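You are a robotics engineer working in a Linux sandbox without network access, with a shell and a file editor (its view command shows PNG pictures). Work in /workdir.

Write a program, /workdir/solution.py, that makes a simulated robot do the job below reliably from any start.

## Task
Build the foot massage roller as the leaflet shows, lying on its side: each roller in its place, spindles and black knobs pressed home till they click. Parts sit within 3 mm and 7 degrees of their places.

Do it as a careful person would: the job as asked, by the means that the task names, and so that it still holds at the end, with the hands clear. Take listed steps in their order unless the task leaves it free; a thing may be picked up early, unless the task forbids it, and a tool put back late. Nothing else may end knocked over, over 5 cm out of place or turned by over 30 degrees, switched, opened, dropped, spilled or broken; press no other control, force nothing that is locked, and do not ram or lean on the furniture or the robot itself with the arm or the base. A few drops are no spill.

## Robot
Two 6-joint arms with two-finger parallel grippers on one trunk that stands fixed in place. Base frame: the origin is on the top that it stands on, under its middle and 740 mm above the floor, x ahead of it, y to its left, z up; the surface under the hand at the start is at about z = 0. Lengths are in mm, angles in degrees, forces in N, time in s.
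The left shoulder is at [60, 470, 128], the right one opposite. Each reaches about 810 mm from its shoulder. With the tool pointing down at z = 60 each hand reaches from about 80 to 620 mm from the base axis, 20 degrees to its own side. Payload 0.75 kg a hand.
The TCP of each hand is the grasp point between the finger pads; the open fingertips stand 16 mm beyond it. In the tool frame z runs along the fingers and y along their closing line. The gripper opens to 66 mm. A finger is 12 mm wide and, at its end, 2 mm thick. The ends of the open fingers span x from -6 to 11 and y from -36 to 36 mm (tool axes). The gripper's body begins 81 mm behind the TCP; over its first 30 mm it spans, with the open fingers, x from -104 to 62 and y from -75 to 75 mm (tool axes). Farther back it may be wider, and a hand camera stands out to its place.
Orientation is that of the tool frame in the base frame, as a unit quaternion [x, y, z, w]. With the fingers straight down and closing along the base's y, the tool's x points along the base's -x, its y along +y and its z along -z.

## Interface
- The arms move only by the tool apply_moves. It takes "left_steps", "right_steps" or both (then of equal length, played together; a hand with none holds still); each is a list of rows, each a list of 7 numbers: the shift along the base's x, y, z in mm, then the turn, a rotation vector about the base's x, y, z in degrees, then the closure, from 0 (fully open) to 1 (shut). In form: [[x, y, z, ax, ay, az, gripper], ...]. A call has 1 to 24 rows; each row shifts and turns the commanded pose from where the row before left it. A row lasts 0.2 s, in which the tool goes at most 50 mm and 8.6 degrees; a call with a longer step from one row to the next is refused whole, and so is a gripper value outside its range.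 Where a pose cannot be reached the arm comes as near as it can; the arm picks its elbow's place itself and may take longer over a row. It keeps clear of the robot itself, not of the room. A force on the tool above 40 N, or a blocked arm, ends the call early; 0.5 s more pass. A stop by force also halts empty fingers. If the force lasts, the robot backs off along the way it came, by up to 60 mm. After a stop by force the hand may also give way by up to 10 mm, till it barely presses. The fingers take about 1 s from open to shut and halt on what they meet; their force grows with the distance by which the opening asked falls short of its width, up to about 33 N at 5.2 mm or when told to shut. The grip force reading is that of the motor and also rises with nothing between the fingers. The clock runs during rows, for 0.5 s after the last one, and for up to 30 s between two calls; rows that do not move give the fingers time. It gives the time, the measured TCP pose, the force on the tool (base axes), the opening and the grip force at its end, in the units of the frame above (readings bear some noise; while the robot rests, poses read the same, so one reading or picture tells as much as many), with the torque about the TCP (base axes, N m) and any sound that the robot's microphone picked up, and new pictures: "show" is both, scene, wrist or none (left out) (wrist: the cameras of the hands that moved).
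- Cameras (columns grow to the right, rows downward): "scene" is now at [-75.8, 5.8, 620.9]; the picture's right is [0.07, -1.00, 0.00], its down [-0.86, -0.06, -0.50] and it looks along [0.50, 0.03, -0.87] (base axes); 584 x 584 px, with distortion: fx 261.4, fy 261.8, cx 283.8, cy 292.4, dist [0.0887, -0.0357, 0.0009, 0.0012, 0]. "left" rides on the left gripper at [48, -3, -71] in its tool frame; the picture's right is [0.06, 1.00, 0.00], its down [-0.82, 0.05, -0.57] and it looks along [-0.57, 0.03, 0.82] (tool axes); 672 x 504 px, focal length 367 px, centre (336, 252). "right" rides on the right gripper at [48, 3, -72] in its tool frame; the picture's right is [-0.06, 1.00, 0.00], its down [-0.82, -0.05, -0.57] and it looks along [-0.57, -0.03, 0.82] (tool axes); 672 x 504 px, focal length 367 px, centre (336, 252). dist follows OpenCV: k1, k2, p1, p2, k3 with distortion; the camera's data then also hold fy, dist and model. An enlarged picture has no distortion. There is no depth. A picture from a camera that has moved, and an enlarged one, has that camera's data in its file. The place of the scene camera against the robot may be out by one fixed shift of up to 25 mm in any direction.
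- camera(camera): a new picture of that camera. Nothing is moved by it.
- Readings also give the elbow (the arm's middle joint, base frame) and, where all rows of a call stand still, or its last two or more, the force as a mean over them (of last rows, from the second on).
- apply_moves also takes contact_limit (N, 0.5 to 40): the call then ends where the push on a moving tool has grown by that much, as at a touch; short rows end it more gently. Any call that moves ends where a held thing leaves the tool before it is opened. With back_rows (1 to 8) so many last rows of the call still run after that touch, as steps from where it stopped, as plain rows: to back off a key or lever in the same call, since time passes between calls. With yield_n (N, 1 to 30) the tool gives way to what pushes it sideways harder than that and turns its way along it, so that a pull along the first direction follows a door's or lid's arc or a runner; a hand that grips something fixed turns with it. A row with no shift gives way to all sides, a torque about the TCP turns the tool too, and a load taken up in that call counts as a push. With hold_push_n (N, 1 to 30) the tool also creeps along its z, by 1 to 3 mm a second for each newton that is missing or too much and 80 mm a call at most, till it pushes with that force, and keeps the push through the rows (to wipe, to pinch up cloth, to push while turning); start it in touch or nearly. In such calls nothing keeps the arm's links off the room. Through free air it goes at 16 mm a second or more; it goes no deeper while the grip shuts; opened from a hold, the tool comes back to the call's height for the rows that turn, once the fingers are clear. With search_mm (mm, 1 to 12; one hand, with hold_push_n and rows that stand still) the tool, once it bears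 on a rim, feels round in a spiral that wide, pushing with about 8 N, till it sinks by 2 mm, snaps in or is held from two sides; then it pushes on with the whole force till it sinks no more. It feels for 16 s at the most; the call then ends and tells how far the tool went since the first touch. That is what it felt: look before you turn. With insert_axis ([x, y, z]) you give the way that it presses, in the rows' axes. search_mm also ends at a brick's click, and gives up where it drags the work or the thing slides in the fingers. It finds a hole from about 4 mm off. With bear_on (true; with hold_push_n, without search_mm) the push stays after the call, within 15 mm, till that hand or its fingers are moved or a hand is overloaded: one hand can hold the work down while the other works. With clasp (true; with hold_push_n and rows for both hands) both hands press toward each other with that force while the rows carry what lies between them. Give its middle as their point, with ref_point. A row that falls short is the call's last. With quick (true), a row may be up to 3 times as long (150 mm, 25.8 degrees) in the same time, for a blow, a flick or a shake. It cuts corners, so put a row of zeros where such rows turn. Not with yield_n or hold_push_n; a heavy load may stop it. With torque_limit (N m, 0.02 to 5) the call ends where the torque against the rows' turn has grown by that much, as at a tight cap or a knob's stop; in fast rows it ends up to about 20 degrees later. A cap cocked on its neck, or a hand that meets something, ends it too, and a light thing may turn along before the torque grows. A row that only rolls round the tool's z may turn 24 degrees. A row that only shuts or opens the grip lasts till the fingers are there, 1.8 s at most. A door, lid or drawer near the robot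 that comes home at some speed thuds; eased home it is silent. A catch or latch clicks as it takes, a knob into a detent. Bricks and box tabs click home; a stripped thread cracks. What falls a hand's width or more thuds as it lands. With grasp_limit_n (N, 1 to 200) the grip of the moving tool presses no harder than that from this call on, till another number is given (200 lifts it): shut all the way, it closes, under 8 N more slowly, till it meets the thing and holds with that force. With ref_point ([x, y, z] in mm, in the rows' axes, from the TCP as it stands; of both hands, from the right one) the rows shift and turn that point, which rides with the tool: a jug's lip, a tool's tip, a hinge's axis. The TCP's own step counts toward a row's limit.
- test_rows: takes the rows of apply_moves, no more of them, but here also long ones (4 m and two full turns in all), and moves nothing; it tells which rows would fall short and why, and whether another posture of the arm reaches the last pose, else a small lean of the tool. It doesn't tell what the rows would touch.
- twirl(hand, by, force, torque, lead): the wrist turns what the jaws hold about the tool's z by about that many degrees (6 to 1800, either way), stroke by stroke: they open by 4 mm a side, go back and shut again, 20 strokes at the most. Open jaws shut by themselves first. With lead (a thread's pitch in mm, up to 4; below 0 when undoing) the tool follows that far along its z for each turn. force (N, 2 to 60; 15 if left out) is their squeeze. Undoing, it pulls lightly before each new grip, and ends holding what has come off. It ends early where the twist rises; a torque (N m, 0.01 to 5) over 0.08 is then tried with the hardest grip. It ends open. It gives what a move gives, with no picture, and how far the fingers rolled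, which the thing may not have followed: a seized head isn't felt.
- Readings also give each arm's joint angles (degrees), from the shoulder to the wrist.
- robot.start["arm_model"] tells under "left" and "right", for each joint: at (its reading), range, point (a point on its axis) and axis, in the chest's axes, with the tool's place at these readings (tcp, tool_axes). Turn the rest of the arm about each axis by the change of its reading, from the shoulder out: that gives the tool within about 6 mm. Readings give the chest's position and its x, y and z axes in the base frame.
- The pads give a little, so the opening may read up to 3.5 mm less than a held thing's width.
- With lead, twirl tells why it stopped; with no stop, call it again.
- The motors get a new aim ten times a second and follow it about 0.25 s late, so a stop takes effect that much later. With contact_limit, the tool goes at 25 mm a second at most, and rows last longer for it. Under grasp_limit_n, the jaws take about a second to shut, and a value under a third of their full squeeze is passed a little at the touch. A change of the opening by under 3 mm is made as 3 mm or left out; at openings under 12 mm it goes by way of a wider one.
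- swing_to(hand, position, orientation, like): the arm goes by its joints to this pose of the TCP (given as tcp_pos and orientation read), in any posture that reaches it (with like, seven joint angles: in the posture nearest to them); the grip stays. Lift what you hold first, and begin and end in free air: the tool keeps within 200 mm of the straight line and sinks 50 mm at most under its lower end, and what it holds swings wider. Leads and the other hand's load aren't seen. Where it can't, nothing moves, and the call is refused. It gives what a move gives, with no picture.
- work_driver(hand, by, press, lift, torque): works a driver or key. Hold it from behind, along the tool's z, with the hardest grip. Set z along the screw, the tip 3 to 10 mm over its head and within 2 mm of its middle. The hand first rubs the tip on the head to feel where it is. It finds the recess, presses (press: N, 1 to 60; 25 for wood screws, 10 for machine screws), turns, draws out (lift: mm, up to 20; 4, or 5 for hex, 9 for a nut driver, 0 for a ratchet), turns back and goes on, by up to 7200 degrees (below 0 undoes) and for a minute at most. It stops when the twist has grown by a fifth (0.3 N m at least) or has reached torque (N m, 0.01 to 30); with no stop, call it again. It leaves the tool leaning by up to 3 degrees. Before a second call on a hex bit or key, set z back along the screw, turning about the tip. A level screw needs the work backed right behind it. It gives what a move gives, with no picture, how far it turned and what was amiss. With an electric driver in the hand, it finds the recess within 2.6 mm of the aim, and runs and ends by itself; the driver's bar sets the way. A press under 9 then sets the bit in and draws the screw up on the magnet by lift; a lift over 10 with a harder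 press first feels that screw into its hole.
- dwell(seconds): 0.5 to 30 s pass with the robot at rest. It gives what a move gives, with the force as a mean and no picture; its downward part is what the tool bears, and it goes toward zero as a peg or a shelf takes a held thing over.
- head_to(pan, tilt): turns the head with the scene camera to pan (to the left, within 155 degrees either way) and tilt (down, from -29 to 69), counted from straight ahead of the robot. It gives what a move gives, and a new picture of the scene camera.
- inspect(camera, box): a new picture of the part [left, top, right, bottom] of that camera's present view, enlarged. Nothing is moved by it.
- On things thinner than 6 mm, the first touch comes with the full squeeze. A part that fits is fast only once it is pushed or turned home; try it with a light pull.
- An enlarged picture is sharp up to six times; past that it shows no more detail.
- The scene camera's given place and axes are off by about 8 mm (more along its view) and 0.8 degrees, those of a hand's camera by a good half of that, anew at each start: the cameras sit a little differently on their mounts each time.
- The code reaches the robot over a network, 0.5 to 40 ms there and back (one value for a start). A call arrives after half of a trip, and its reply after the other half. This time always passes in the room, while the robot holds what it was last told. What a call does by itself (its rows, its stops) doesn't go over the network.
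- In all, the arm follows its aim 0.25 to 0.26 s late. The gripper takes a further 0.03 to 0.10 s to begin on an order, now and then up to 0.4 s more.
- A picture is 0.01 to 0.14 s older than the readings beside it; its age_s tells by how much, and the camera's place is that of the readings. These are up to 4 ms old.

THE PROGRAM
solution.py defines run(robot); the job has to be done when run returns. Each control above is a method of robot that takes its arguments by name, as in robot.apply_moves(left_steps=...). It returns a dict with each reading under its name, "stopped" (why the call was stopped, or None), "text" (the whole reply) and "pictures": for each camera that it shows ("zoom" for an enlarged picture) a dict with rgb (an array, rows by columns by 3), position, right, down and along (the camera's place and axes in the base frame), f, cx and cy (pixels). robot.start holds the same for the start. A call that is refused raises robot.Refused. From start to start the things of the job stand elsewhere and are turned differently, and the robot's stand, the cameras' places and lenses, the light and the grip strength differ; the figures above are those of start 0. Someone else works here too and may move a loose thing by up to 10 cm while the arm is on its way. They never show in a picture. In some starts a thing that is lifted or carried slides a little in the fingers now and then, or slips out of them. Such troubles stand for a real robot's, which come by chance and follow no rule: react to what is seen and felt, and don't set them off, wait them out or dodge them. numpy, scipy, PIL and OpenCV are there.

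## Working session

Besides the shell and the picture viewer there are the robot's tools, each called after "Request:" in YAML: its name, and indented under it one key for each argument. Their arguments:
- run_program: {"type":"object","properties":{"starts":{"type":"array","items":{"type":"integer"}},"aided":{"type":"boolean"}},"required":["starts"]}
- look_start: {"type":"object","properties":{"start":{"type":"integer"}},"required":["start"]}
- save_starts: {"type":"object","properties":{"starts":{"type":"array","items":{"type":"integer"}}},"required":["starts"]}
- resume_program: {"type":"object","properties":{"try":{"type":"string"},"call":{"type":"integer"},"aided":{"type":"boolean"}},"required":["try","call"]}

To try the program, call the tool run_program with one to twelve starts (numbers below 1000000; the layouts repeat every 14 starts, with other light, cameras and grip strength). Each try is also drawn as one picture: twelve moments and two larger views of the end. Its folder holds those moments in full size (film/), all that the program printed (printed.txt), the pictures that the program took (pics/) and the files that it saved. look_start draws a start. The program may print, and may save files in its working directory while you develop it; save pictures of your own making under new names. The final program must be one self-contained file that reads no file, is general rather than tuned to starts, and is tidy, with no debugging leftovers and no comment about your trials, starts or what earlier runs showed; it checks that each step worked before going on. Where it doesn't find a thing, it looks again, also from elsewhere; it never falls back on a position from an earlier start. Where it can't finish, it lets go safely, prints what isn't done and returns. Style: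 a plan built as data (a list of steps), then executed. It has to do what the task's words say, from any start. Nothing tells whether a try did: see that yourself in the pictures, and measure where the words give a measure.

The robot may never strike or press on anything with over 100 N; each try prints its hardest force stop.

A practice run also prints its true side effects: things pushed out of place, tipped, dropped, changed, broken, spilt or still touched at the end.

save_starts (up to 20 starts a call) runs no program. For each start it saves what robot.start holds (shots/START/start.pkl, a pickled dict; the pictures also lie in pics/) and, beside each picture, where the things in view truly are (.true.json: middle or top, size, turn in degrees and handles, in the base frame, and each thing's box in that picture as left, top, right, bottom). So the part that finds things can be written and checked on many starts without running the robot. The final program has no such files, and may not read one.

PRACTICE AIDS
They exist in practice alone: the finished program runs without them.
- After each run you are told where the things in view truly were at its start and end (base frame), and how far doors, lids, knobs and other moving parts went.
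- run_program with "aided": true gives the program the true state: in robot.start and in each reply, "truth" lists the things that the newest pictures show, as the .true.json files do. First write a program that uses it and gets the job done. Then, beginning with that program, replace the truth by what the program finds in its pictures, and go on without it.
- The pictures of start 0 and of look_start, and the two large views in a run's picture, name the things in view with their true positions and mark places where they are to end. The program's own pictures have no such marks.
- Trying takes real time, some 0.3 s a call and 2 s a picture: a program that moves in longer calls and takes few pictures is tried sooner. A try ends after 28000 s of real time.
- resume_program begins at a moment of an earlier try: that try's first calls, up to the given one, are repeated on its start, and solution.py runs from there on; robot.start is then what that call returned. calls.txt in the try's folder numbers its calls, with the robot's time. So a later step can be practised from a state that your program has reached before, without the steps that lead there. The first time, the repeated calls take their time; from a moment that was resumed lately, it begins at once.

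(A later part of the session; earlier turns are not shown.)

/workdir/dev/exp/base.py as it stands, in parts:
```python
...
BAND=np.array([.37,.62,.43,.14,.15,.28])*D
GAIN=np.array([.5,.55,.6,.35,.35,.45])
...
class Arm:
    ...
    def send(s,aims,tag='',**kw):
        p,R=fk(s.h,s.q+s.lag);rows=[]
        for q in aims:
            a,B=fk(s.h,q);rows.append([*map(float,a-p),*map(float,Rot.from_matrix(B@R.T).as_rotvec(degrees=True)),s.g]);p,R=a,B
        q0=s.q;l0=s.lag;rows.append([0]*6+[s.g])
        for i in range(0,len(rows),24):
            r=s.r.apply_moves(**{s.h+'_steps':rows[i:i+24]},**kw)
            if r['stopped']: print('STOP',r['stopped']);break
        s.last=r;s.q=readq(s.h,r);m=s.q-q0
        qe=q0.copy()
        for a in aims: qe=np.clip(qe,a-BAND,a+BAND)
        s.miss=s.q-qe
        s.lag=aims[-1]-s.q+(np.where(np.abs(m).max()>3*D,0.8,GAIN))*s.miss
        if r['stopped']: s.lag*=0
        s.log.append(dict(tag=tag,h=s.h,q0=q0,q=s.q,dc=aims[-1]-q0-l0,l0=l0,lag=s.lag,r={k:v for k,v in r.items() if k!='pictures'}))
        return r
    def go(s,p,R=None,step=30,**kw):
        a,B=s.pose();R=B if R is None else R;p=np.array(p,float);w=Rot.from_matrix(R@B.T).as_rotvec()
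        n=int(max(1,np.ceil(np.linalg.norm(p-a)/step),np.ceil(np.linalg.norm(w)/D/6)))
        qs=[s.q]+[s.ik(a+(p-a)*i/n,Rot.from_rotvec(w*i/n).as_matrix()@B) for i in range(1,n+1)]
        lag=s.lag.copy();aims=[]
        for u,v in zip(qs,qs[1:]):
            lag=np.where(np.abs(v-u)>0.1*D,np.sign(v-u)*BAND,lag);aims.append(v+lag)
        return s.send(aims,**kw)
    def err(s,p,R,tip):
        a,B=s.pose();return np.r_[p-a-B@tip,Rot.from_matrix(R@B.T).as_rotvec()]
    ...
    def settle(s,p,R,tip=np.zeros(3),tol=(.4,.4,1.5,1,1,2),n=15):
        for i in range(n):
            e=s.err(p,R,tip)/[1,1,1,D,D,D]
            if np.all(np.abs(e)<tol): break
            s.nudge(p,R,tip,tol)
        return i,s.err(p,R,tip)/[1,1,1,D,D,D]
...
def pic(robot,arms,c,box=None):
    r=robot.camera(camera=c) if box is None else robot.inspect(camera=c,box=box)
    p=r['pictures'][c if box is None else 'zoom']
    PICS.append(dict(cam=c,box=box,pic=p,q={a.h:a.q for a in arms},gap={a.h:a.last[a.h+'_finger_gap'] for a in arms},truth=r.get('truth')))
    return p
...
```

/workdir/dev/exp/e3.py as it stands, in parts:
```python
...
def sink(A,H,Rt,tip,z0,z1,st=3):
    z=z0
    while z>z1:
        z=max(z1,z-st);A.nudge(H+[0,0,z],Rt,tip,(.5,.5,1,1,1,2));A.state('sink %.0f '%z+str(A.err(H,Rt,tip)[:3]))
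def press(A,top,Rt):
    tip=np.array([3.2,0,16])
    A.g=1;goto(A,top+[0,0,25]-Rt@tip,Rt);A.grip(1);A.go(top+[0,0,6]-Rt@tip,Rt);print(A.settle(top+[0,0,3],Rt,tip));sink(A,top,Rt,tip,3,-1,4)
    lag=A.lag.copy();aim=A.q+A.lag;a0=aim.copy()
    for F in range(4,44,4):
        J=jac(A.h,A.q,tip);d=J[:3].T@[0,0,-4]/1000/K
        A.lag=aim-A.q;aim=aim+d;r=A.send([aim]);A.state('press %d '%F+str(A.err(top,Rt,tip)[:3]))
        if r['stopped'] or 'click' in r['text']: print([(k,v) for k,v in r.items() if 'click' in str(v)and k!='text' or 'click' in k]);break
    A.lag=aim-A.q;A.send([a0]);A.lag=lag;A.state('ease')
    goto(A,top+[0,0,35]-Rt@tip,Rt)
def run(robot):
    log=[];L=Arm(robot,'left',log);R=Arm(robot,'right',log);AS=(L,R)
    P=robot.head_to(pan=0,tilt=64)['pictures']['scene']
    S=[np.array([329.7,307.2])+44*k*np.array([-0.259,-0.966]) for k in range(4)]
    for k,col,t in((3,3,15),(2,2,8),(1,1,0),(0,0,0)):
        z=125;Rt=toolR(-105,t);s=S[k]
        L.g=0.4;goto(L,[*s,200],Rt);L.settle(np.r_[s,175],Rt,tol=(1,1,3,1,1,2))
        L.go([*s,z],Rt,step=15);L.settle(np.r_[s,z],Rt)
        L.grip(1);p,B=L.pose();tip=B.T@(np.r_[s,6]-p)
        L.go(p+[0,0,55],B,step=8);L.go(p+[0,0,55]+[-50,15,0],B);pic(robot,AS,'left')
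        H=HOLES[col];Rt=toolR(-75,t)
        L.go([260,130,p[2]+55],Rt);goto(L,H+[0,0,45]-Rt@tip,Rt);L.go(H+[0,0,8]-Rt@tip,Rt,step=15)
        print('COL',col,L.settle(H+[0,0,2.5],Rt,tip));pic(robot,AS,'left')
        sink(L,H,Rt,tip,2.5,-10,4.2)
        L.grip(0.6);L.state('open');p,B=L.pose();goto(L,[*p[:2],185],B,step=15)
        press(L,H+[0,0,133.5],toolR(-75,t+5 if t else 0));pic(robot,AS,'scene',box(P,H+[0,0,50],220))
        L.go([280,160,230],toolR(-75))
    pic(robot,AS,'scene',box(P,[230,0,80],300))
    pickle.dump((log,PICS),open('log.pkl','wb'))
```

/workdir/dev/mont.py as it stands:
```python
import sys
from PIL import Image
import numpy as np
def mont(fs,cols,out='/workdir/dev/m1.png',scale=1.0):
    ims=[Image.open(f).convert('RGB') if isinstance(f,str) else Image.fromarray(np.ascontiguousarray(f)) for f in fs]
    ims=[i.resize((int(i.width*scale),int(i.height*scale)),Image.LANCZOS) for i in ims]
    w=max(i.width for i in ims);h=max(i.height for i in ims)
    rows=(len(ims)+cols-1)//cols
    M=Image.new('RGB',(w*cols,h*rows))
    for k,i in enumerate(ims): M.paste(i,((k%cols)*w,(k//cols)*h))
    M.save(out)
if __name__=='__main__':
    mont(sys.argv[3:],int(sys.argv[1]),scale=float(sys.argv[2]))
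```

Request:
run_program:
  starts: [5]

```text
start 5: the program crashed; ended at 71 s after 67 calls; force stops 1, the hardest at 40 N; side effects: fr spindle3 is still touched; picture: runs/016_start5/film.png
truly, at the start (base frame, mm): dark cheek middle [225.0, -6.0, 8.0], turned -79.0 degrees; pale cheek middle [102.0, -75.0, 7.0], turned -87.0 degrees; ball roller middle [196.0, 312.0, 18.0], turned -117.0 degrees; ribbed roller middle [43.0, 124.0, 18.0], turned -71.0 degrees; ball roller middle [194.0, 214.0, 18.0], turned -95.0 degrees; ribbed roller middle [194.0, -163.0, 18.0], turned -81.0 degrees; studded roller middle [21.0, 246.0, 18.0], turned -104.0 degrees; ribbed roller middle [126.0, 188.0, 18.0], turned -75.0 degrees; spool roller middle [29.0, -111.0, 27.0], turned -79.0 degrees; spool roller middle [222.0, -355.0, 27.0], turned -114.0 degrees; studded roller middle [57.0, -229.0, 18.0], turned -99.0 degrees; ball roller middle [187.0, -238.0, 18.0], turned -80.0 degrees; studded roller middle [205.0, -296.0, 18.0], turned -72.0 degrees; wooden spindle middle [330.0, 307.0, 78.0], turned -105.0 degrees; end knob middle [253.0, -191.0, 10.0], turned -76.0 degrees; wooden spindle middle [318.0, 265.0, 78.0], turned -105.0 degrees
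truly, at the end (base frame, mm): dark cheek middle [225.0, -6.0, 8.0], turned -79.0 degrees; pale cheek middle [102.0, -75.0, 7.0], turned -87.0 degrees; ball roller middle [196.0, 312.0, 18.0], turned -117.0 degrees; ribbed roller middle [43.0, 124.0, 18.0], turned -71.0 degrees; ball roller middle [194.0, 214.0, 18.0], turned -95.0 degrees; ribbed roller middle [194.0, -163.0, 18.0], turned -81.0 degrees; studded roller middle [21.0, 246.0, 18.0], turned -104.0 degrees; ribbed roller middle [126.0, 188.0, 18.0], turned -75.0 degrees; spool roller middle [29.0, -111.0, 27.0], turned -79.0 degrees; spool roller middle [222.0, -355.0, 27.0], turned -114.0 degrees; studded roller middle [57.0, -229.0, 18.0], turned -99.0 degrees; ball roller middle [187.0, -238.0, 18.0], turned -80.0 degrees; studded roller middle [205.0, -296.0, 18.0], turned -72.0 degrees; wooden spindle middle [330.0, 307.0, 78.0], turned -105.0 degrees; end knob middle [253.0, -191.0, 10.0], turned -76.0 degrees; wooden spindle middle [318.0, 265.0, 78.0], turned -105.0 degrees
COL 3 (14, array([ 0.55,  0.34, -1.92, -0.2 , -0.  , -0.71]))
sink -2 [-1.55  1.1  -1.31] [243.53 -80.85 135.74] F [-0.9  3.3  1.2] gap 8.6 27.1 []
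sink -6 [-0.98  1.32 -0.02] [243.67 -80.87 134.45] F [-1.7  8.1  3.7] gap 8.6 26.7 []
sink -10 [-1.59  2.44 -0.04] [244.18 -81.56 134.47] F [-3.  10.4  6. ] gap 8.6 26.7 []
open [243.87 -80.93 134.47] F [-2.2  6.7 -3.4] gap 26.6 0.0 []
(5, array([-0.25, -0.15, -0.13,  0.27,  0.47, -0.05]))
sink -1 [-0.37  0.21 -1.48] [241.87 -76.73 167.1 ] F [-3.6 14.9 -2.4] gap 0.0 21.5 []
press 4 [-0.37  0.42 -1.38] [241.86 -76.93 167.  ] F [-0.7  5.2  3.8] gap 0.0 21.0 []
press 8 [ 0.11 -0.07 -1.38] [241.42 -76.52 167.02] F [-2.   8.2  7.1] gap 0.0 21.6 []
press 12 [ 0.12  0.08 -1.29] [241.41 -76.66 166.92] F [ 0.3 -0.8 13.5] gap 0.0 21.4 []
press 16 [ 0.    0.01 -0.23] [241.53 -76.63 165.87] F [ 0.6  3.5 13.9] gap 0.0 21.7 []
press 20 [-0.25 -0.69 -0.04] [241.76 -75.98 165.69] F [ 0.2  1.7 18. ] gap 0.0 20.6 []
press 24 [ 0.18 -0.99  0.16] [241.36 -75.71 165.49] F [  3.6 -10.8  25.4] gap 0.0 21.0 []
press 28 [ 0.26 -1.21  0.18] [241.32 -75.46 165.47] F [ 1.1 -2.4 26.6] gap 0.0 21.2 []
press 32 [ 0.16 -1.3   0.18] [241.42 -75.38 165.47] F [  5.1 -12.   33.4] gap 0.0 20.8 []
press 36 [-0.02 -1.35  0.28] [241.55 -75.35 165.37] F [  4.9 -11.9  35.7] gap 0.0 21.2 []
STOP stopped in row 2 (left hand): the force on the tool passed its limit at 40 N (the readings are from after the stop); the commanded pose is now the measured one
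press 40 [-2.61 -3.27  0.5 ] [244.15 -73.5  165.16] F [ 3.  -5.6  1.8] gap 0.0 0.1 []
[]
Traceback (most recent call last):
  File "solution.py", line 147, in run
    press(L,H+[0,0,133.5],toolR(-75,t+5 if t else 0));pic(robot,AS,'scene',box(P,H+[0,0,50],220))
    ~~~~~^^^^^^^^^^^^^^^^^^^^^^^^^^^^^^^^^^^^^^^^^^^^
  File "solution.py", line 130, in press
    A.lag=aim-A.q;A.send([a0]);A.lag=lag;A.state('ease')
                  ~~~~~~^^^^^^
  File "solution.py", line 62, in send
    r=s.r.apply_moves(**{s.h+'_steps':rows[i:i+24]},**kw)
Refused: row 1 steps farther than a row can; nothing moved
```

```bash
cd /workdir && cut -c1-150 runs/016_start5/printed.txt | head -42
```

```text
COL 3 (14, array([ 0.55,  0.34, -1.92, -0.2 , -0.  , -0.71]))
sink -2 [-1.55  1.1  -1.31] [243.53 -80.85 135.74] F [-0.9  3.3  1.2] gap 8.6 27.1 []
sink -6 [-0.98  1.32 -0.02] [243.67 -80.87 134.45] F [-1.7  8.1  3.7] gap 8.6 26.7 []
sink -10 [-1.59  2.44 -0.04] [244.18 -81.56 134.47] F [-3.  10.4  6. ] gap 8.6 26.7 []
open [243.87 -80.93 134.47] F [-2.2  6.7 -3.4] gap 26.6 0.0 []
(5, array([-0.25, -0.15, -0.13,  0.27,  0.47, -0.05]))
sink -1 [-0.37  0.21 -1.48] [241.87 -76.73 167.1 ] F [-3.6 14.9 -2.4] gap 0.0 21.5 []
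press 4 [-0.37  0.42 -1.38] [241.86 -76.93 167.  ] F [-0.7  5.2  3.8] gap 0.0 21.0 []
press 8 [ 0.11 -0.07 -1.38] [241.42 -76.52 167.02] F [-2.   8.2  7.1] gap 0.0 21.6 []
press 12 [ 0.12  0.08 -1.29] [241.41 -76.66 166.92] F [ 0.3 -0.8 13.5] gap 0.0 21.4 []
press 16 [ 0.    0.01 -0.23] [241.53 -76.63 165.87] F [ 0.6  3.5 13.9] gap 0.0 21.7 []
press 20 [-0.25 -0.69 -0.04] [241.76 -75.98 165.69] F [ 0.2  1.7 18. ] gap 0.0 20.6 []
press 24 [ 0.18 -0.99  0.16] [241.36 -75.71 165.49] F [  3.6 -10.8  25.4] gap 0.0 21.0 []
press 28 [ 0.26 -1.21  0.18] [241.32 -75.46 165.47] F [ 1.1 -2.4 26.6] gap 0.0 21.2 []
press 32 [ 0.16 -1.3   0.18] [241.42 -75.38 165.47] F [  5.1 -12.   33.4] gap 0.0 20.8 []
press 36 [-0.02 -1.35  0.28] [241.55 -75.35 165.37] F [  4.9 -11.9  35.7] gap 0.0 21.2 []
STOP stopped in row 2 (left hand): the force on the tool passed its limit at 40 N (the readings are from after the stop); the commanded pose is now th
press 40 [-2.61 -3.27  0.5 ] [244.15 -73.5  165.16] F [ 3.  -5.6  1.8] gap 0.0 0.1 []
[]
Traceback (most recent call last):
  File "solution.py", line 147, in run
    press(L,H+[0,0,133.5],toolR(-75,t+5 if t else 0));pic(robot,AS,'scene',box(P,H+[0,0,50],220))
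    ~~~~~^^^^^^^^^^^^^^^^^^^^^^^^^^^^^^^^^^^^^^^^^^^^
  File "solution.py", line 130, in press
    A.lag=aim-A.q;A.send([a0]);A.lag=lag;A.state('ease')
                  ~~~~~~^^^^^^
  File "solution.py", line 62, in send
    r=s.r.apply_moves(**{s.h+'_steps':rows[i:i+24]},**kw)
Refused: row 1 steps farther than a row can; nothing moved
```

```bash
cd /workdir && ls runs/016_start5 runs/016_start5/film runs/016_start5/pics; tail -18 runs/016_start5/calls.txt | cut -c1-200; grep -v "apply_moves$\|camera$\|inspect$" runs/016_start5/calls.txt | head
```

```text
runs/016_start5:
calls.txt
film
film.png
pics
printed.txt
solution.py

runs/016_start5/film:
00_0s.png
01_1s.png
02_12s.png
03_17s.png
04_23s.png
05_28s.png
06_39s.png
07_44s.png
08_50s.png
09_56s.png
10_67s.png
11_71s.png

runs/016_start5/pics:
000_left.json
000_left.png
000_right.json
000_right.png
000_scene.json
000_scene.png
001_scene.json
001_scene.png
026_left.json
026_left.png
049_left.json
049_left.png
49 54.8 s apply_moves
50 55.8 s apply_moves
51 56.7 s apply_moves
52 57.8 s apply_moves
53 58.8 s apply_moves
54 59.7 s apply_moves
55 60.6 s apply_moves
56 61.5 s apply_moves
57 62.5 s apply_moves
58 63.4 s apply_moves
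59 64.3 s apply_moves
60 65.2 s apply_moves
61 66.2 s apply_moves
62 67.1 s apply_moves
63 68.0 s apply_moves
64 69.0 s apply_moves
65 69.9 s apply_moves
66 70.9 s apply_moves
1 1.1 s head_to
```

View /workdir/runs/016_start5/film.png

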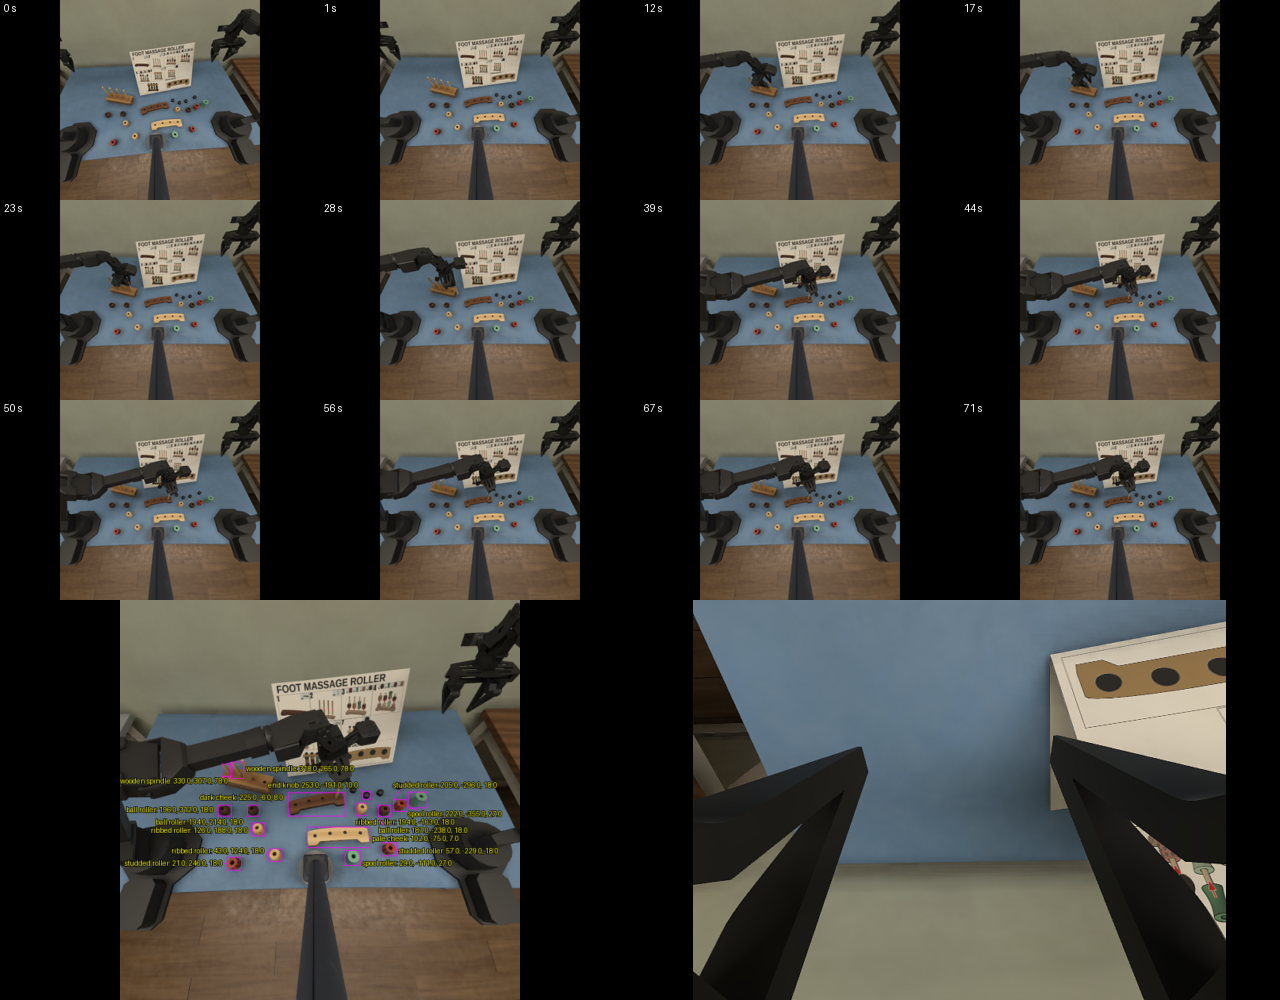

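```bash
cd /workdir && python3 - <<'E'
s=open('dev/exp/base.py').read()
s=s.replace("        s.last=r;s.q=readq","""        odd={k:v for k,v in r.items() if not k.startswith(('left_','right_','chest','head','text','time_s','stopped','pictures','truth')) and 'allow' not in k}
        if odd: print('ODD',odd)
        s.last=r;s.q=readq""")
open('dev/exp/base.py','w').write(s)
s=open('dev/exp/e3.py').read()
s=s.replace("((3,3,15),(2,2,8),(1,1,0),(0,0,0))","((3,1,0),(2,0,0))").replace("range(4,44,4)","range(4,36,4)").replace("A.send([a0])","A.send([aim+(a0-aim)*k/4 for k in(1,2,3,4)])")
open('dev/exp/e3.py','w').write(s)
E
cat dev/exp/base.py dev/exp/e3.py > solution.py
```

```text
(no output)
```

Request:
run_program:
  starts: [5]

```text
start 5: the program ran to its end; ended at 107 s after 100 calls; force stops 0; side effects: none; picture: runs/017_start5/film.png
truly, at the start (base frame, mm): dark cheek middle [225.0, -6.0, 8.0], turned -79.0 degrees; pale cheek middle [102.0, -75.0, 7.0], turned -87.0 degrees; ball roller middle [196.0, 312.0, 18.0], turned -117.0 degrees; ribbed roller middle [43.0, 124.0, 18.0], turned -71.0 degrees; ball roller middle [194.0, 214.0, 18.0], turned -95.0 degrees; ribbed roller middle [194.0, -163.0, 18.0], turned -81.0 degrees; studded roller middle [21.0, 246.0, 18.0], turned -104.0 degrees; ribbed roller middle [126.0, 188.0, 18.0], turned -75.0 degrees; spool roller middle [29.0, -111.0, 27.0], turned -79.0 degrees; spool roller middle [222.0, -355.0, 27.0], turned -114.0 degrees; studded roller middle [57.0, -229.0, 18.0], turned -99.0 degrees; ball roller middle [187.0, -238.0, 18.0], turned -80.0 degrees; studded roller middle [205.0, -296.0, 18.0], turned -72.0 degrees; wooden spindle middle [330.0, 307.0, 78.0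], turned -105.0 degrees; end knob middle [253.0, -191.0, 10.0], turned -76.0 degrees; wooden spindle middle [318.0, 265.0, 78.0], turned -105.0 degrees
truly, at the end (base frame, mm): dark cheek middle [225.0, -6.0, 8.0], turned -79.0 degrees; pale cheek middle [102.0, -75.0, 7.0], turned -87.0 degrees; ball roller middle [196.0, 312.0, 18.0], turned -117.0 degrees; ribbed roller middle [43.0, 124.0, 18.0], turned -71.0 degrees; ball roller middle [194.0, 214.0, 18.0], turned -95.0 degrees; ribbed roller middle [194.0, -163.0, 18.0], turned -81.0 degrees; studded roller middle [21.0, 246.0, 18.0], turned -104.0 degrees; ribbed roller middle [126.0, 188.0, 18.0], turned -75.0 degrees; spool roller middle [29.0, -111.0, 27.0], turned -79.0 degrees; spool roller middle [222.0, -355.0, 27.0], turned -114.0 degrees; studded roller middle [57.0, -229.0, 18.0], turned -99.0 degrees; ball roller middle [187.0, -238.0, 18.0], turned -80.0 degrees; studded roller middle [205.0, -296.0, 18.0], turned -72.0 degrees; wooden spindle middle [330.0, 308.0, 78.0], turned -105.0 degrees; end knob middle [253.0, -191.0, 10.0], turned -76.0 degrees; wooden spindle middle [318.0, 265.0, 78.0], turned -105.0 degrees
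]))
sink -2 [-0.28  1.6  -0.04] [229.74  18.67 135.1 ] F [-1.8  3.7  2.4] gap 8.6 26.3 []
sink -6 [-0.34  1.63 -0.09] [229.82  18.52 135.15] F [-4.3 10.2  3.6] gap 8.6 26.8 []
sink -10 [-1.    2.72  1.85] [230.35  17.53 133.22] F [-2.5  7.2 10.8] gap 8.6 27.2 []
open [230.44  17.46 133.23] F [ 0.9 -3.   0.9] gap 26.6 0.0 []
(14, array([ 0.2 ,  0.05, -1.46,  0.09,  0.03,  0.13]))
sink -1 [ 0.6  -0.1  -0.34] [228.61  17.1  165.81] F [-3.1  9.  -2.6] gap 0.0 21.0 []
press 4 [ 0.84 -0.03  2.36] [228.4   16.96 163.09] F [-1.3  3.6  0.5] gap 0.0 21.2 []
press 8 [ 1.49 -1.45  6.55] [227.78  18.27 158.88] F [ 1.2 -3.8  3.6] gap 0.0 21.3 []
press 12 [ 1.77 -2.26 11.33] [227.59  18.88 154.05] F [-0.9  2.5  1.9] gap 0.0 20.9 []
press 16 [ 2.01 -2.54 14.93] [227.37  19.06 150.42] F [-0.4  0.2  3.8] gap 0.0 20.9 []
press 20 [ 2.56 -3.88 19.77] [226.89  20.21 145.53] F [-0.6  4.6  0.6] gap 0.0 21.3 []
press 24 [ 2.93 -4.01 22.72] [226.56  20.32 142.57] F [ 0.6 -1.8  5.6] gap 0.0 21.8 []
press 28 [ 2.93 -5.05 26.78] [226.62  21.19 138.47] F [ 0.7 -1.4  3.5] gap 0.0 20.8 []
press 32 [ 3.12 -5.07 32.48] [226.47  21.05 132.72] F [-0.1 -0.8  2.8] gap 0.0 21.4 []
ease [227.31  19.08 151.86] F [ 2.5 -5.5 -2.2] gap 0.0 21.1 []
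COL 0 (4, array([-0.21,  0.07,  0.35, -0.62,  0.1 ,  0.1 ]))
sink -2 [-0.65  1.77  0.43] [214.71  65.71 133.49] F [-1.3  3.3 11.5] gap 8.6 26.8 []
sink -6 [0.08 0.37 7.2 ] [214.75  65.33 126.69] F [-3.2  5.9 10.6] gap 8.6 27.4 []
sink -10 [-0.75  2.41  8.11] [215.29  63.86 125.8 ] F [ 0.5  0.  13.1] gap 8.6 27.1 []
open [215.5   63.44 125.85] F [ 0.1 -2.   0.2] gap 26.6 0.1 []
(1, array([-0.26,  0.22, -0.77,  0.32,  0.03, -0.18]))
sink -1 [0.06 0.01 0.71] [214.78  65.24 164.77] F [-1.9  1.6  1.8] gap 0.0 20.6 []
press 4 [ 0.5  -1.47  3.67] [214.39  66.58 161.78] F [ 0.7 -1.7  3.7] gap 0.0 20.6 []
press 8 [ 0.53 -1.66  7.69] [214.42  66.64 157.72] F [-0.2  1.1  3.5] gap 0.0 21.7 []
press 12 [ 1.03 -2.96 11.27] [213.97  67.79 154.1 ] F [ 1.8 -1.5  4.2] gap 0.0 21.5 []
press 16 [ 1.38 -3.88 14.95] [213.7   68.55 150.38] F [ 1.1 -2.3  3.2] gap 0.0 21.2 []
press 20 [ 1.74 -4.78 18.  ] [213.38  69.31 147.29] F [ 0.4 -0.6  4.2] gap 0.0 20.9 []
press 24 [ 2.37 -6.2  21.64] [212.8   70.6  143.62] F [ 0.4 -1.3  3.6] gap 0.0 21.5 []
press 28 [ 2.34 -6.61 26.59] [212.91  70.83 138.61] F [-1.6  3.5  0.8] gap 0.0 21.0 []
press 32 [ 2.45 -6.72 29.18] [212.79  70.92 136.02] F [-0.8 -1.   3.6] gap 0.0 21.5 []
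ease [213.57  68.64 150.74] F [ 0.  -0.6 -5.9] gap 0.0 21.0 []
```

```bash
cd /workdir && head -3 runs/017_start5/printed.txt; python3 - <<'E'
import sys,pickle; sys.path.insert(0,'dev')
from mont import mont
log,pics=pickle.load(open('runs/017_start5/log.pkl','rb'))
mont([p['pic']['rgb'] for p in pics[:7]],4,scale=0.7)
E
```

```text
COL 1 (6, array([-0.04,  0.14,  0.66, -0.02, -0.55,  0.01]))
sink -2 [-0.28  1.6  -0.04] [229.74  18.67 135.1 ] F [-1.8  3.7  2.4] gap 8.6 26.3 []
sink -6 [-0.34  1.63 -0.09] [229.82  18.52 135.15] F [-4.3 10.2  3.6] gap 8.6 26.8 []
```

View /workdir/dev/m1.png

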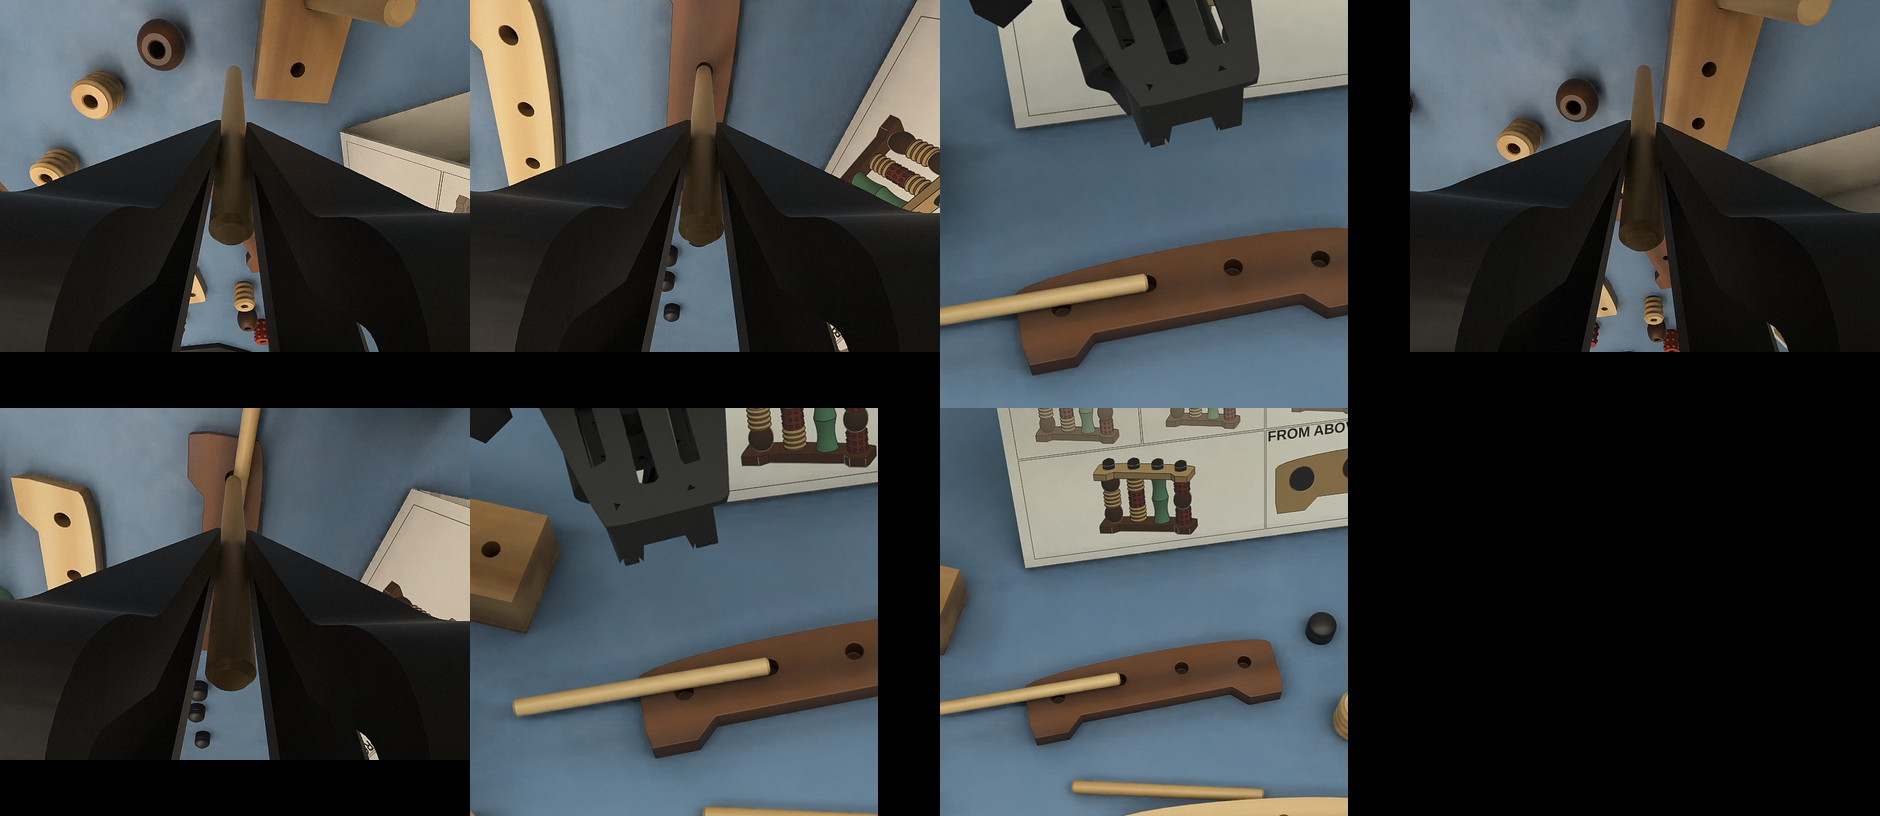

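```bash
cd /workdir && python3 - <<'E'
s=open('dev/exp/e3.py').read()
s=s.replace("""        print('COL',col,L.settle(H+[0,0,2.5],Rt,tip));pic(robot,AS,'left')
        sink(L,H,Rt,tip,2.5,-10,4.2)
""","""        for t_ in range(8):
            Ht=H+np.r_[np.random.default_rng(t_).normal(0,0.7,2)*(t_>1),0]
            print('COL',col,L.settle(Ht+[0,0,2.5],Rt,tip));pic(robot,AS,'left')
            sink(L,Ht,Rt,tip,2.5,-5,4)
            if L.err(H,Rt,tip)[2]>2: break
            L.go(H+[0,0,8]-Rt@tip,Rt)
        sink(L,H,Rt,tip,-5,-11,3)
""").replace("((3,1,0),(2,0,0))","((3,1,0),(2,0,0),(1,2,14))").replace("z=125","z=115")
open('dev/exp/e3.py','w').write(s)
E
cat dev/exp/base.py dev/exp/e3.py > solution.py
```

```text
(no output)
```

Request:
run_program:
  starts: [5]

```text
start 5: the program ran to its end; ended at 178 s after 168 calls; force stops 0; side effects: none; picture: runs/018_start5/film.png
truly, at the start (base frame, mm): dark cheek middle [225.0, -6.0, 8.0], turned -79.0 degrees; pale cheek middle [102.0, -75.0, 7.0], turned -87.0 degrees; ball roller middle [196.0, 312.0, 18.0], turned -117.0 degrees; ribbed roller middle [43.0, 124.0, 18.0], turned -71.0 degrees; ball roller middle [194.0, 214.0, 18.0], turned -95.0 degrees; ribbed roller middle [194.0, -163.0, 18.0], turned -81.0 degrees; studded roller middle [21.0, 246.0, 18.0], turned -104.0 degrees; ribbed roller middle [126.0, 188.0, 18.0], turned -75.0 degrees; spool roller middle [29.0, -111.0, 27.0], turned -79.0 degrees; spool roller middle [222.0, -355.0, 27.0], turned -114.0 degrees; studded roller middle [57.0, -229.0, 18.0], turned -99.0 degrees; ball roller middle [187.0, -238.0, 18.0], turned -80.0 degrees; studded roller middle [205.0, -296.0, 18.0], turned -72.0 degrees;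 wooden spindle middle [330.0, 307.0, 78.0], turned -105.0 degrees; end knob middle [253.0, -191.0, 10.0], turned -76.0 degrees; wooden spindle middle [318.0, 265.0, 78.0], turned -105.0 degrees
truly, at the end (base frame, mm): dark cheek middle [226.0, -16.0, 8.0], turned -79.0 degrees; pale cheek middle [102.0, -75.0, 7.0], turned -87.0 degrees; ball roller middle [196.0, 312.0, 18.0], turned -117.0 degrees; ribbed roller middle [43.0, 124.0, 18.0], turned -71.0 degrees; ball roller middle [194.0, 214.0, 18.0], turned -95.0 degrees; ribbed roller middle [194.0, -163.0, 18.0], turned -81.0 degrees; studded roller middle [21.0, 246.0, 18.0], turned -104.0 degrees; ribbed roller middle [126.0, 188.0, 18.0], turned -75.0 degrees; spool roller middle [29.0, -111.0, 27.0], turned -79.0 degrees; spool roller middle [222.0, -355.0, 27.0], turned -114.0 degrees; studded roller middle [57.0, -229.0, 18.0], turned -99.0 degrees; ball roller middle [187.0, -238.0, 18.0], turned -80.0 degrees; studded roller middle [205.0, -296.0, 18.0], turned -72.0 degrees; wooden spindle middle [329.0, 308.0, 78.0], turned -105.0 degrees; end knob middle [253.0, -191.0, 10.0], turned -76.0 degrees; wooden spindle middle [239.0, -39.0, 76.0], turned -75.0 degrees
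3] F [-0.4  0.2  2.5] gap 8.6 26.7 []
sink -11 [-0.11  0.03 10.66] [214.47  67.38 114.43] F [-3.5  9.4  2.2] gap 8.6 27.1 []
open [214.47  67.46 114.51] F [ 1.5 -3.1  0.6] gap 26.6 0.1 []
(4, array([ 0.19, -0.09, -0.74, -0.67, -0.23,  0.27]))
sink -1 [-0.02  0.6  -0.42] [214.86  64.51 165.86] F [-1.3  4.1  1.7] gap 0.0 21.2 []
press 4 [-0.12  1.04 -0.21] [214.96  64.09 165.66] F [ 2.1 -5.2 10.4] gap 0.0 21.2 []
press 8 [-0.97  1.48 -0.01] [215.75  63.69 165.47] F [ 3.1 -8.4 15.3] gap 0.0 21.0 []
ODD {'heard': 'snap'}
press 12 [-0.29  0.42  1.03] [215.08  64.69 164.43] F [-0.1  1.7 12.2] gap 0.0 21.1 []
press 16 [-0.35  0.67  1.12] [215.13  64.5  164.34] F [ 2.8 -6.1 20.9] gap 0.0 21.1 []
press 20 [-0.13  0.34  1.12] [214.93  64.8  164.34] F [-1.4  4.  18.5] gap 0.0 21.2 []
press 24 [-0.22  0.51  1.11] [215.01  64.64 164.35] F [-0.4  0.6 24.3] gap 0.0 21.2 []
press 28 [-0.02  0.07  1.12] [214.81  65.05 164.33] F [-3.1  6.5 21.9] gap 0.0 20.9 []
press 32 [-0.2   0.3   1.22] [215.    64.84 164.24] F [-0.7  3.5 29.3] gap 0.0 21.2 []
ease [214.72  65.4  164.8 ] F [-2.3  7.1  0.9] gap 0.0 21.2 []
COL 2 (7, array([-0.05,  0.37,  0.3 ,  0.2 , -0.58, -1.28]))
sink -2 [-0.4  -0.66  0.64] [238.41 -29.07 123.47] F [-2.4  5.5  1.1] gap 8.6 26.7 []
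sink -5 [-0.12 -0.02  5.51] [238.67 -30.02 118.6 ] F [-2.   5.1  1.7] gap 8.6 27.1 []
sink -8 [-0.16  1.06  7.77] [238.57 -30.64 116.34] F [ 0.7 -3.2  4.5] gap 8.6 27.2 []
sink -11 [-0.37 -0.41 10.78] [238.62 -30.1  113.32] F [-2.   3.7  1.2] gap 8.6 27.1 []
open [238.62 -30.1  113.32] F [ 0.  -0.4 -0.4] gap 26.6 0.0 []
(1, array([ 0.23,  0.29, -1.19,  0.48,  0.08,  0.2 ]))
sink -1 [ 1.02 -0.28 -1.4 ] [236.23 -26.5  167.07] F [-1.4  7.6  0.5] gap 0.0 21.0 []
press 4 [ 1.17 -0.84 -1.2 ] [236.1  -25.98 166.88] F [-2.   4.5  5.5] gap 0.0 21.6 []
press 8 [ 1.78 -2.14 -0.95] [235.54 -24.78 166.64] F [-2.9  9.4  7.5] gap 0.0 21.2 []
press 12 [ 1.87 -2.15 -0.86] [235.45 -24.79 166.55] F [-1.4  3.3 12.8] gap 0.0 21.4 []
ODD {'heard': 'snap'}
press 16 [ 2.37 -2.05  0.43] [234.99 -24.91 165.26] F [ 0.   0.3 15.5] gap 0.0 21.2 []
press 20 [ 2.57 -2.06  0.74] [234.79 -24.91 164.96] F [ 1.6 -3.7 20.8] gap 0.0 21.6 []
press 24 [ 2.62 -2.07  0.83] [234.71 -24.92 164.87] F [ 1.5 -2.6 22.9] gap 0.0 21.3 []
press 28 [ 3.56 -3.63  1.46] [233.83 -23.5  164.26] F [-0.9  2.2 23.5] gap 0.0 21.4 []
press 32 [  8.51 -14.9   43.03] [229.51 -13.93 122.78] F [ 0.1 -0.9  3.6] gap 0.0 20.9 []
ease [233.85 -25.38 147.68] F [-0.4 -0.1 -5.9] gap 0.0 21.3 []
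```

```bash
cd /workdir && cut -c1-130 runs/018_start5/printed.txt | head -38
```

```text
COL 1 (2, array([ 0.33, -0.32, -0.11, -0.08, -0.56,  0.21]))
sink -2 [ 0.44 -0.13  1.71] [230.17  18.94 122.06] F [-2.6  3.9  1.7] gap 8.6 27.3 []
sink -5 [-0.54  2.01  3.74] [230.99  17.4  120.04] F [-0.1 -1.   3.6] gap 8.6 26.7 []
sink -8 [ 0.44 -0.32  8.69] [230.59  18.27 115.06] F [-3.3  4.   1.1] gap 8.6 26.6 []
sink -11 [ 0.72 -0.95 10.77] [230.58  18.42 112.96] F [-4.2  7.3  0.7] gap 8.6 27.3 []
open [230.7   18.34 113.05] F [-0.3  0.4 -0.2] gap 26.6 0.0 []
(14, array([ 0.56, -0.04,  0.87,  0.26,  0.06,  0.17]))
sink -1 [-0.37  0.07 -0.28] [229.42  17.07 165.79] F [-0.9  1.2  4.2] gap 0.0 21.5 []
press 4 [-0.26 -0.15 -0.22] [229.32  17.27 165.72] F [-1.6  5.2  4.3] gap 0.0 20.9 []
press 8 [-0.59 -0.44 -0.09] [229.63  17.53 165.59] F [-2.6  6.6  7.8] gap 0.0 20.9 []
ODD {'heard': 'snap'}
press 12 [-0.83  0.43  0.85] [229.85  16.66 164.65] F [-3.1  5.9  9.9] gap 0.0 21.2 []
press 16 [-0.95  0.43  0.84] [229.96  16.66 164.66] F [-1.5  2.6 14.6] gap 0.0 20.9 []
press 20 [-1.26  0.57  0.85] [230.26  16.54 164.65] F [ 1.7 -4.3 20.8] gap 0.0 21.2 []
press 24 [-1.3   0.65  0.84] [230.28  16.45 164.66] F [ 1.  -4.  25.8] gap 0.0 21.5 []
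press 28 [-1.33  0.85  0.84] [230.31  16.28 164.66] F [ 2.3 -7.9 30.6] gap 0.0 21.5 []
press 32 [-1.32  1.01  0.92] [230.3   16.12 164.58] F [ 2.7 -9.7 34.5] gap 0.0 21.3 []
ease [229.69  17.73 164.83] F [-1.3  4.1  1.1] gap 0.0 21.6 []
COL 0 (3, array([-0.  ,  0.  ,  0.36, -0.62,  0.03, -0.03]))
sink -2 [-0.65  1.92  0.89] [214.11  67.67 124.2 ] F [-1.6  0.   3. ] gap 8.6 27.0 []
sink -5 [-0.18 -0.46  5.2 ] [214.15  68.66 119.9 ] F [-0.1  2.   2.5] gap 8.6 26.5 []
sink -8 [-0.61  0.93  8.37] [214.61  67.32 116.73] F [-0.4  0.2  2.5] gap 8.6 26.7 []
sink -11 [-0.11  0.03 10.66] [214.47  67.38 114.43] F [-3.5  9.4  2.2] gap 8.6 27.1 []
open [214.47  67.46 114.51] F [ 1.5 -3.1  0.6] gap 26.6 0.1 []
(4, array([ 0.19, -0.09, -0.74, -0.67, -0.23,  0.27]))
sink -1 [-0.02  0.6  -0.42] [214.86  64.51 165.86] F [-1.3  4.1  1.7] gap 0.0 21.2 []
press 4 [-0.12  1.04 -0.21] [214.96  64.09 165.66] F [ 2.1 -5.2 10.4] gap 0.0 21.2 []
press 8 [-0.97  1.48 -0.01] [215.75  63.69 165.47] F [ 3.1 -8.4 15.3] gap 0.0 21.0 []
ODD {'heard': 'snap'}
press 12 [-0.29  0.42  1.03] [215.08  64.69 164.43] F [-0.1  1.7 12.2] gap 0.0 21.1 []
press 16 [-0.35  0.67  1.12] [215.13  64.5  164.34] F [ 2.8 -6.1 20.9] gap 0.0 21.1 []
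press 20 [-0.13  0.34  1.12] [214.93  64.8  164.34] F [-1.4  4.  18.5] gap 0.0 21.2 []
press 24 [-0.22  0.51  1.11] [215.01  64.64 164.35] F [-0.4  0.6 24.3] gap 0.0 21.2 []
press 28 [-0.02  0.07  1.12] [214.81  65.05 164.33] F [-3.1  6.5 21.9] gap 0.0 20.9 []
press 32 [-0.2   0.3   1.22] [215.    64.84 164.24] F [-0.7  3.5 29.3] gap 0.0 21.2 []
ease [214.72  65.4  164.8 ] F [-2.3  7.1  0.9] gap 0.0 21.2 []
COL 2 (7, array([-0.05,  0.37,  0.3 ,  0.2 , -0.58, -1.28]))
sink -2 [-0.4  -0.66  0.64] [238.41 -29.07 123.47] F [-2.4  5.5  1.1] gap 8.6 26.7 []
```

```bash
cd /workdir
python3 - <<'E'
import sys,pickle,json,glob; sys.path.insert(0,'dev')
from mont import mont
for s in range(14):
    T=json.load(open(glob.glob(f'shots/{s}/pics/*scene*.true.json')[0]))['things']
    print(s,[(t['name'][:4],[int(v) for v in t['centre'][:2]],int(t['yaw'])) for t in T if 'cheek' in t['name'] or 'spind' in t['name']],'nearest mast',sorted((int((t['centre'][0]**2+t['centre'][1]**2)**.5),[int(v) for v in t['centre'][:2]]) for t in T if 'roller' in t['name'])[0])
ims=[]
for s in (18,27,24):
    log,pics=pickle.load(open(f'runs/010_start{s}/log.pkl','rb'))
    ims+=[pics[0]['pic']['rgb'],pics[1]['pic']['rgb'],pics[10]['pic']['rgb'],pics[22]['pic']['rgb']]
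mont(ims,4,scale=0.72)
E
```

```text
0 [('dark', [242, 9], -96), ('pale', [130, 3], -86), ('wood', [349, 325], -94), ('wood', [346, 281], -94)] nearest mast (129, [-15, -129])
1 [('dark', [234, -5], -96), ('pale', [97, 17], -93), ('wood', [299, 300], -80), ('wood', [306, 257], -80)] nearest mast (111, [10, -111])
2 [('dark', [198, 13], -83), ('pale', [107, 42], -86), ('wood', [360, 304], -92)] nearest mast (207, [156, -137])
3 [('dark', [234, 12], -101), ('pale', [107, -9], -90), ('wood', [338, 345], -92), ('wood', [337, 301], -92)] nearest mast (167, [69, -153])
4 [('dark', [124, 24], 92), ('pale', [292, -45], 90), ('wood', [76, -274], 104), ('wood', [65, -231], 104)] nearest mast (194, [148, -126])
5 [('dark', [225, -6], -79), ('pale', [102, -75], -87), ('wood', [330, 307], -105), ('wood', [318, 265], -105)] nearest mast (114, [29, -111])
6 [('dark', [268, 44], -94), ('pale', [161, 43], -102), ('wood', [322, 372], -103), ('wood', [312, 329], -103)] nearest mast (95, [8, -95])
7 [('dark', [209, -1], -81), ('pale', [101, 18], -91), ('wood', [343, 213], -107), ('wood', [330, 171], -107)] nearest mast (103, [27, -100])
8 [('dark', [268, 9], -85), ('pale', [120, 44], -84), ('wood', [342, 302], -117), ('wood', [322, 263], -117)] nearest mast (152, [96, -119])
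9 [('dark', [228, 16], -85), ('pale', [102, -19], -93), ('wood', [329, 299], -94), ('wood', [326, 255], -94)] nearest mast (159, [99, 125])
10 [('dark', [214, 143], -122), ('pale', [89, 149], -88), ('wood', [360, 455], -90), ('wood', [361, 411], -90)] nearest mast (97, [97, -11])
11 [('dark', [186, -20], -103), ('pale', [90, -25], -90), ('wood', [298, 210], -73), ('wood', [310, 168], -73)] nearest mast (96, [17, -95])
12 [('dark', [234, -39], -105), ('pale', [116, -11], -76), ('wood', [307, 323], -70), ('wood', [322, 282], -70)] nearest mast (128, [24, -126])
13 [('dark', [146, -2], 88), ('pale', [253, -5], 107), ('wood', [40, -256], 90), ('wood', [40, -212], 90)] nearest mast (94, [77, -55])
```

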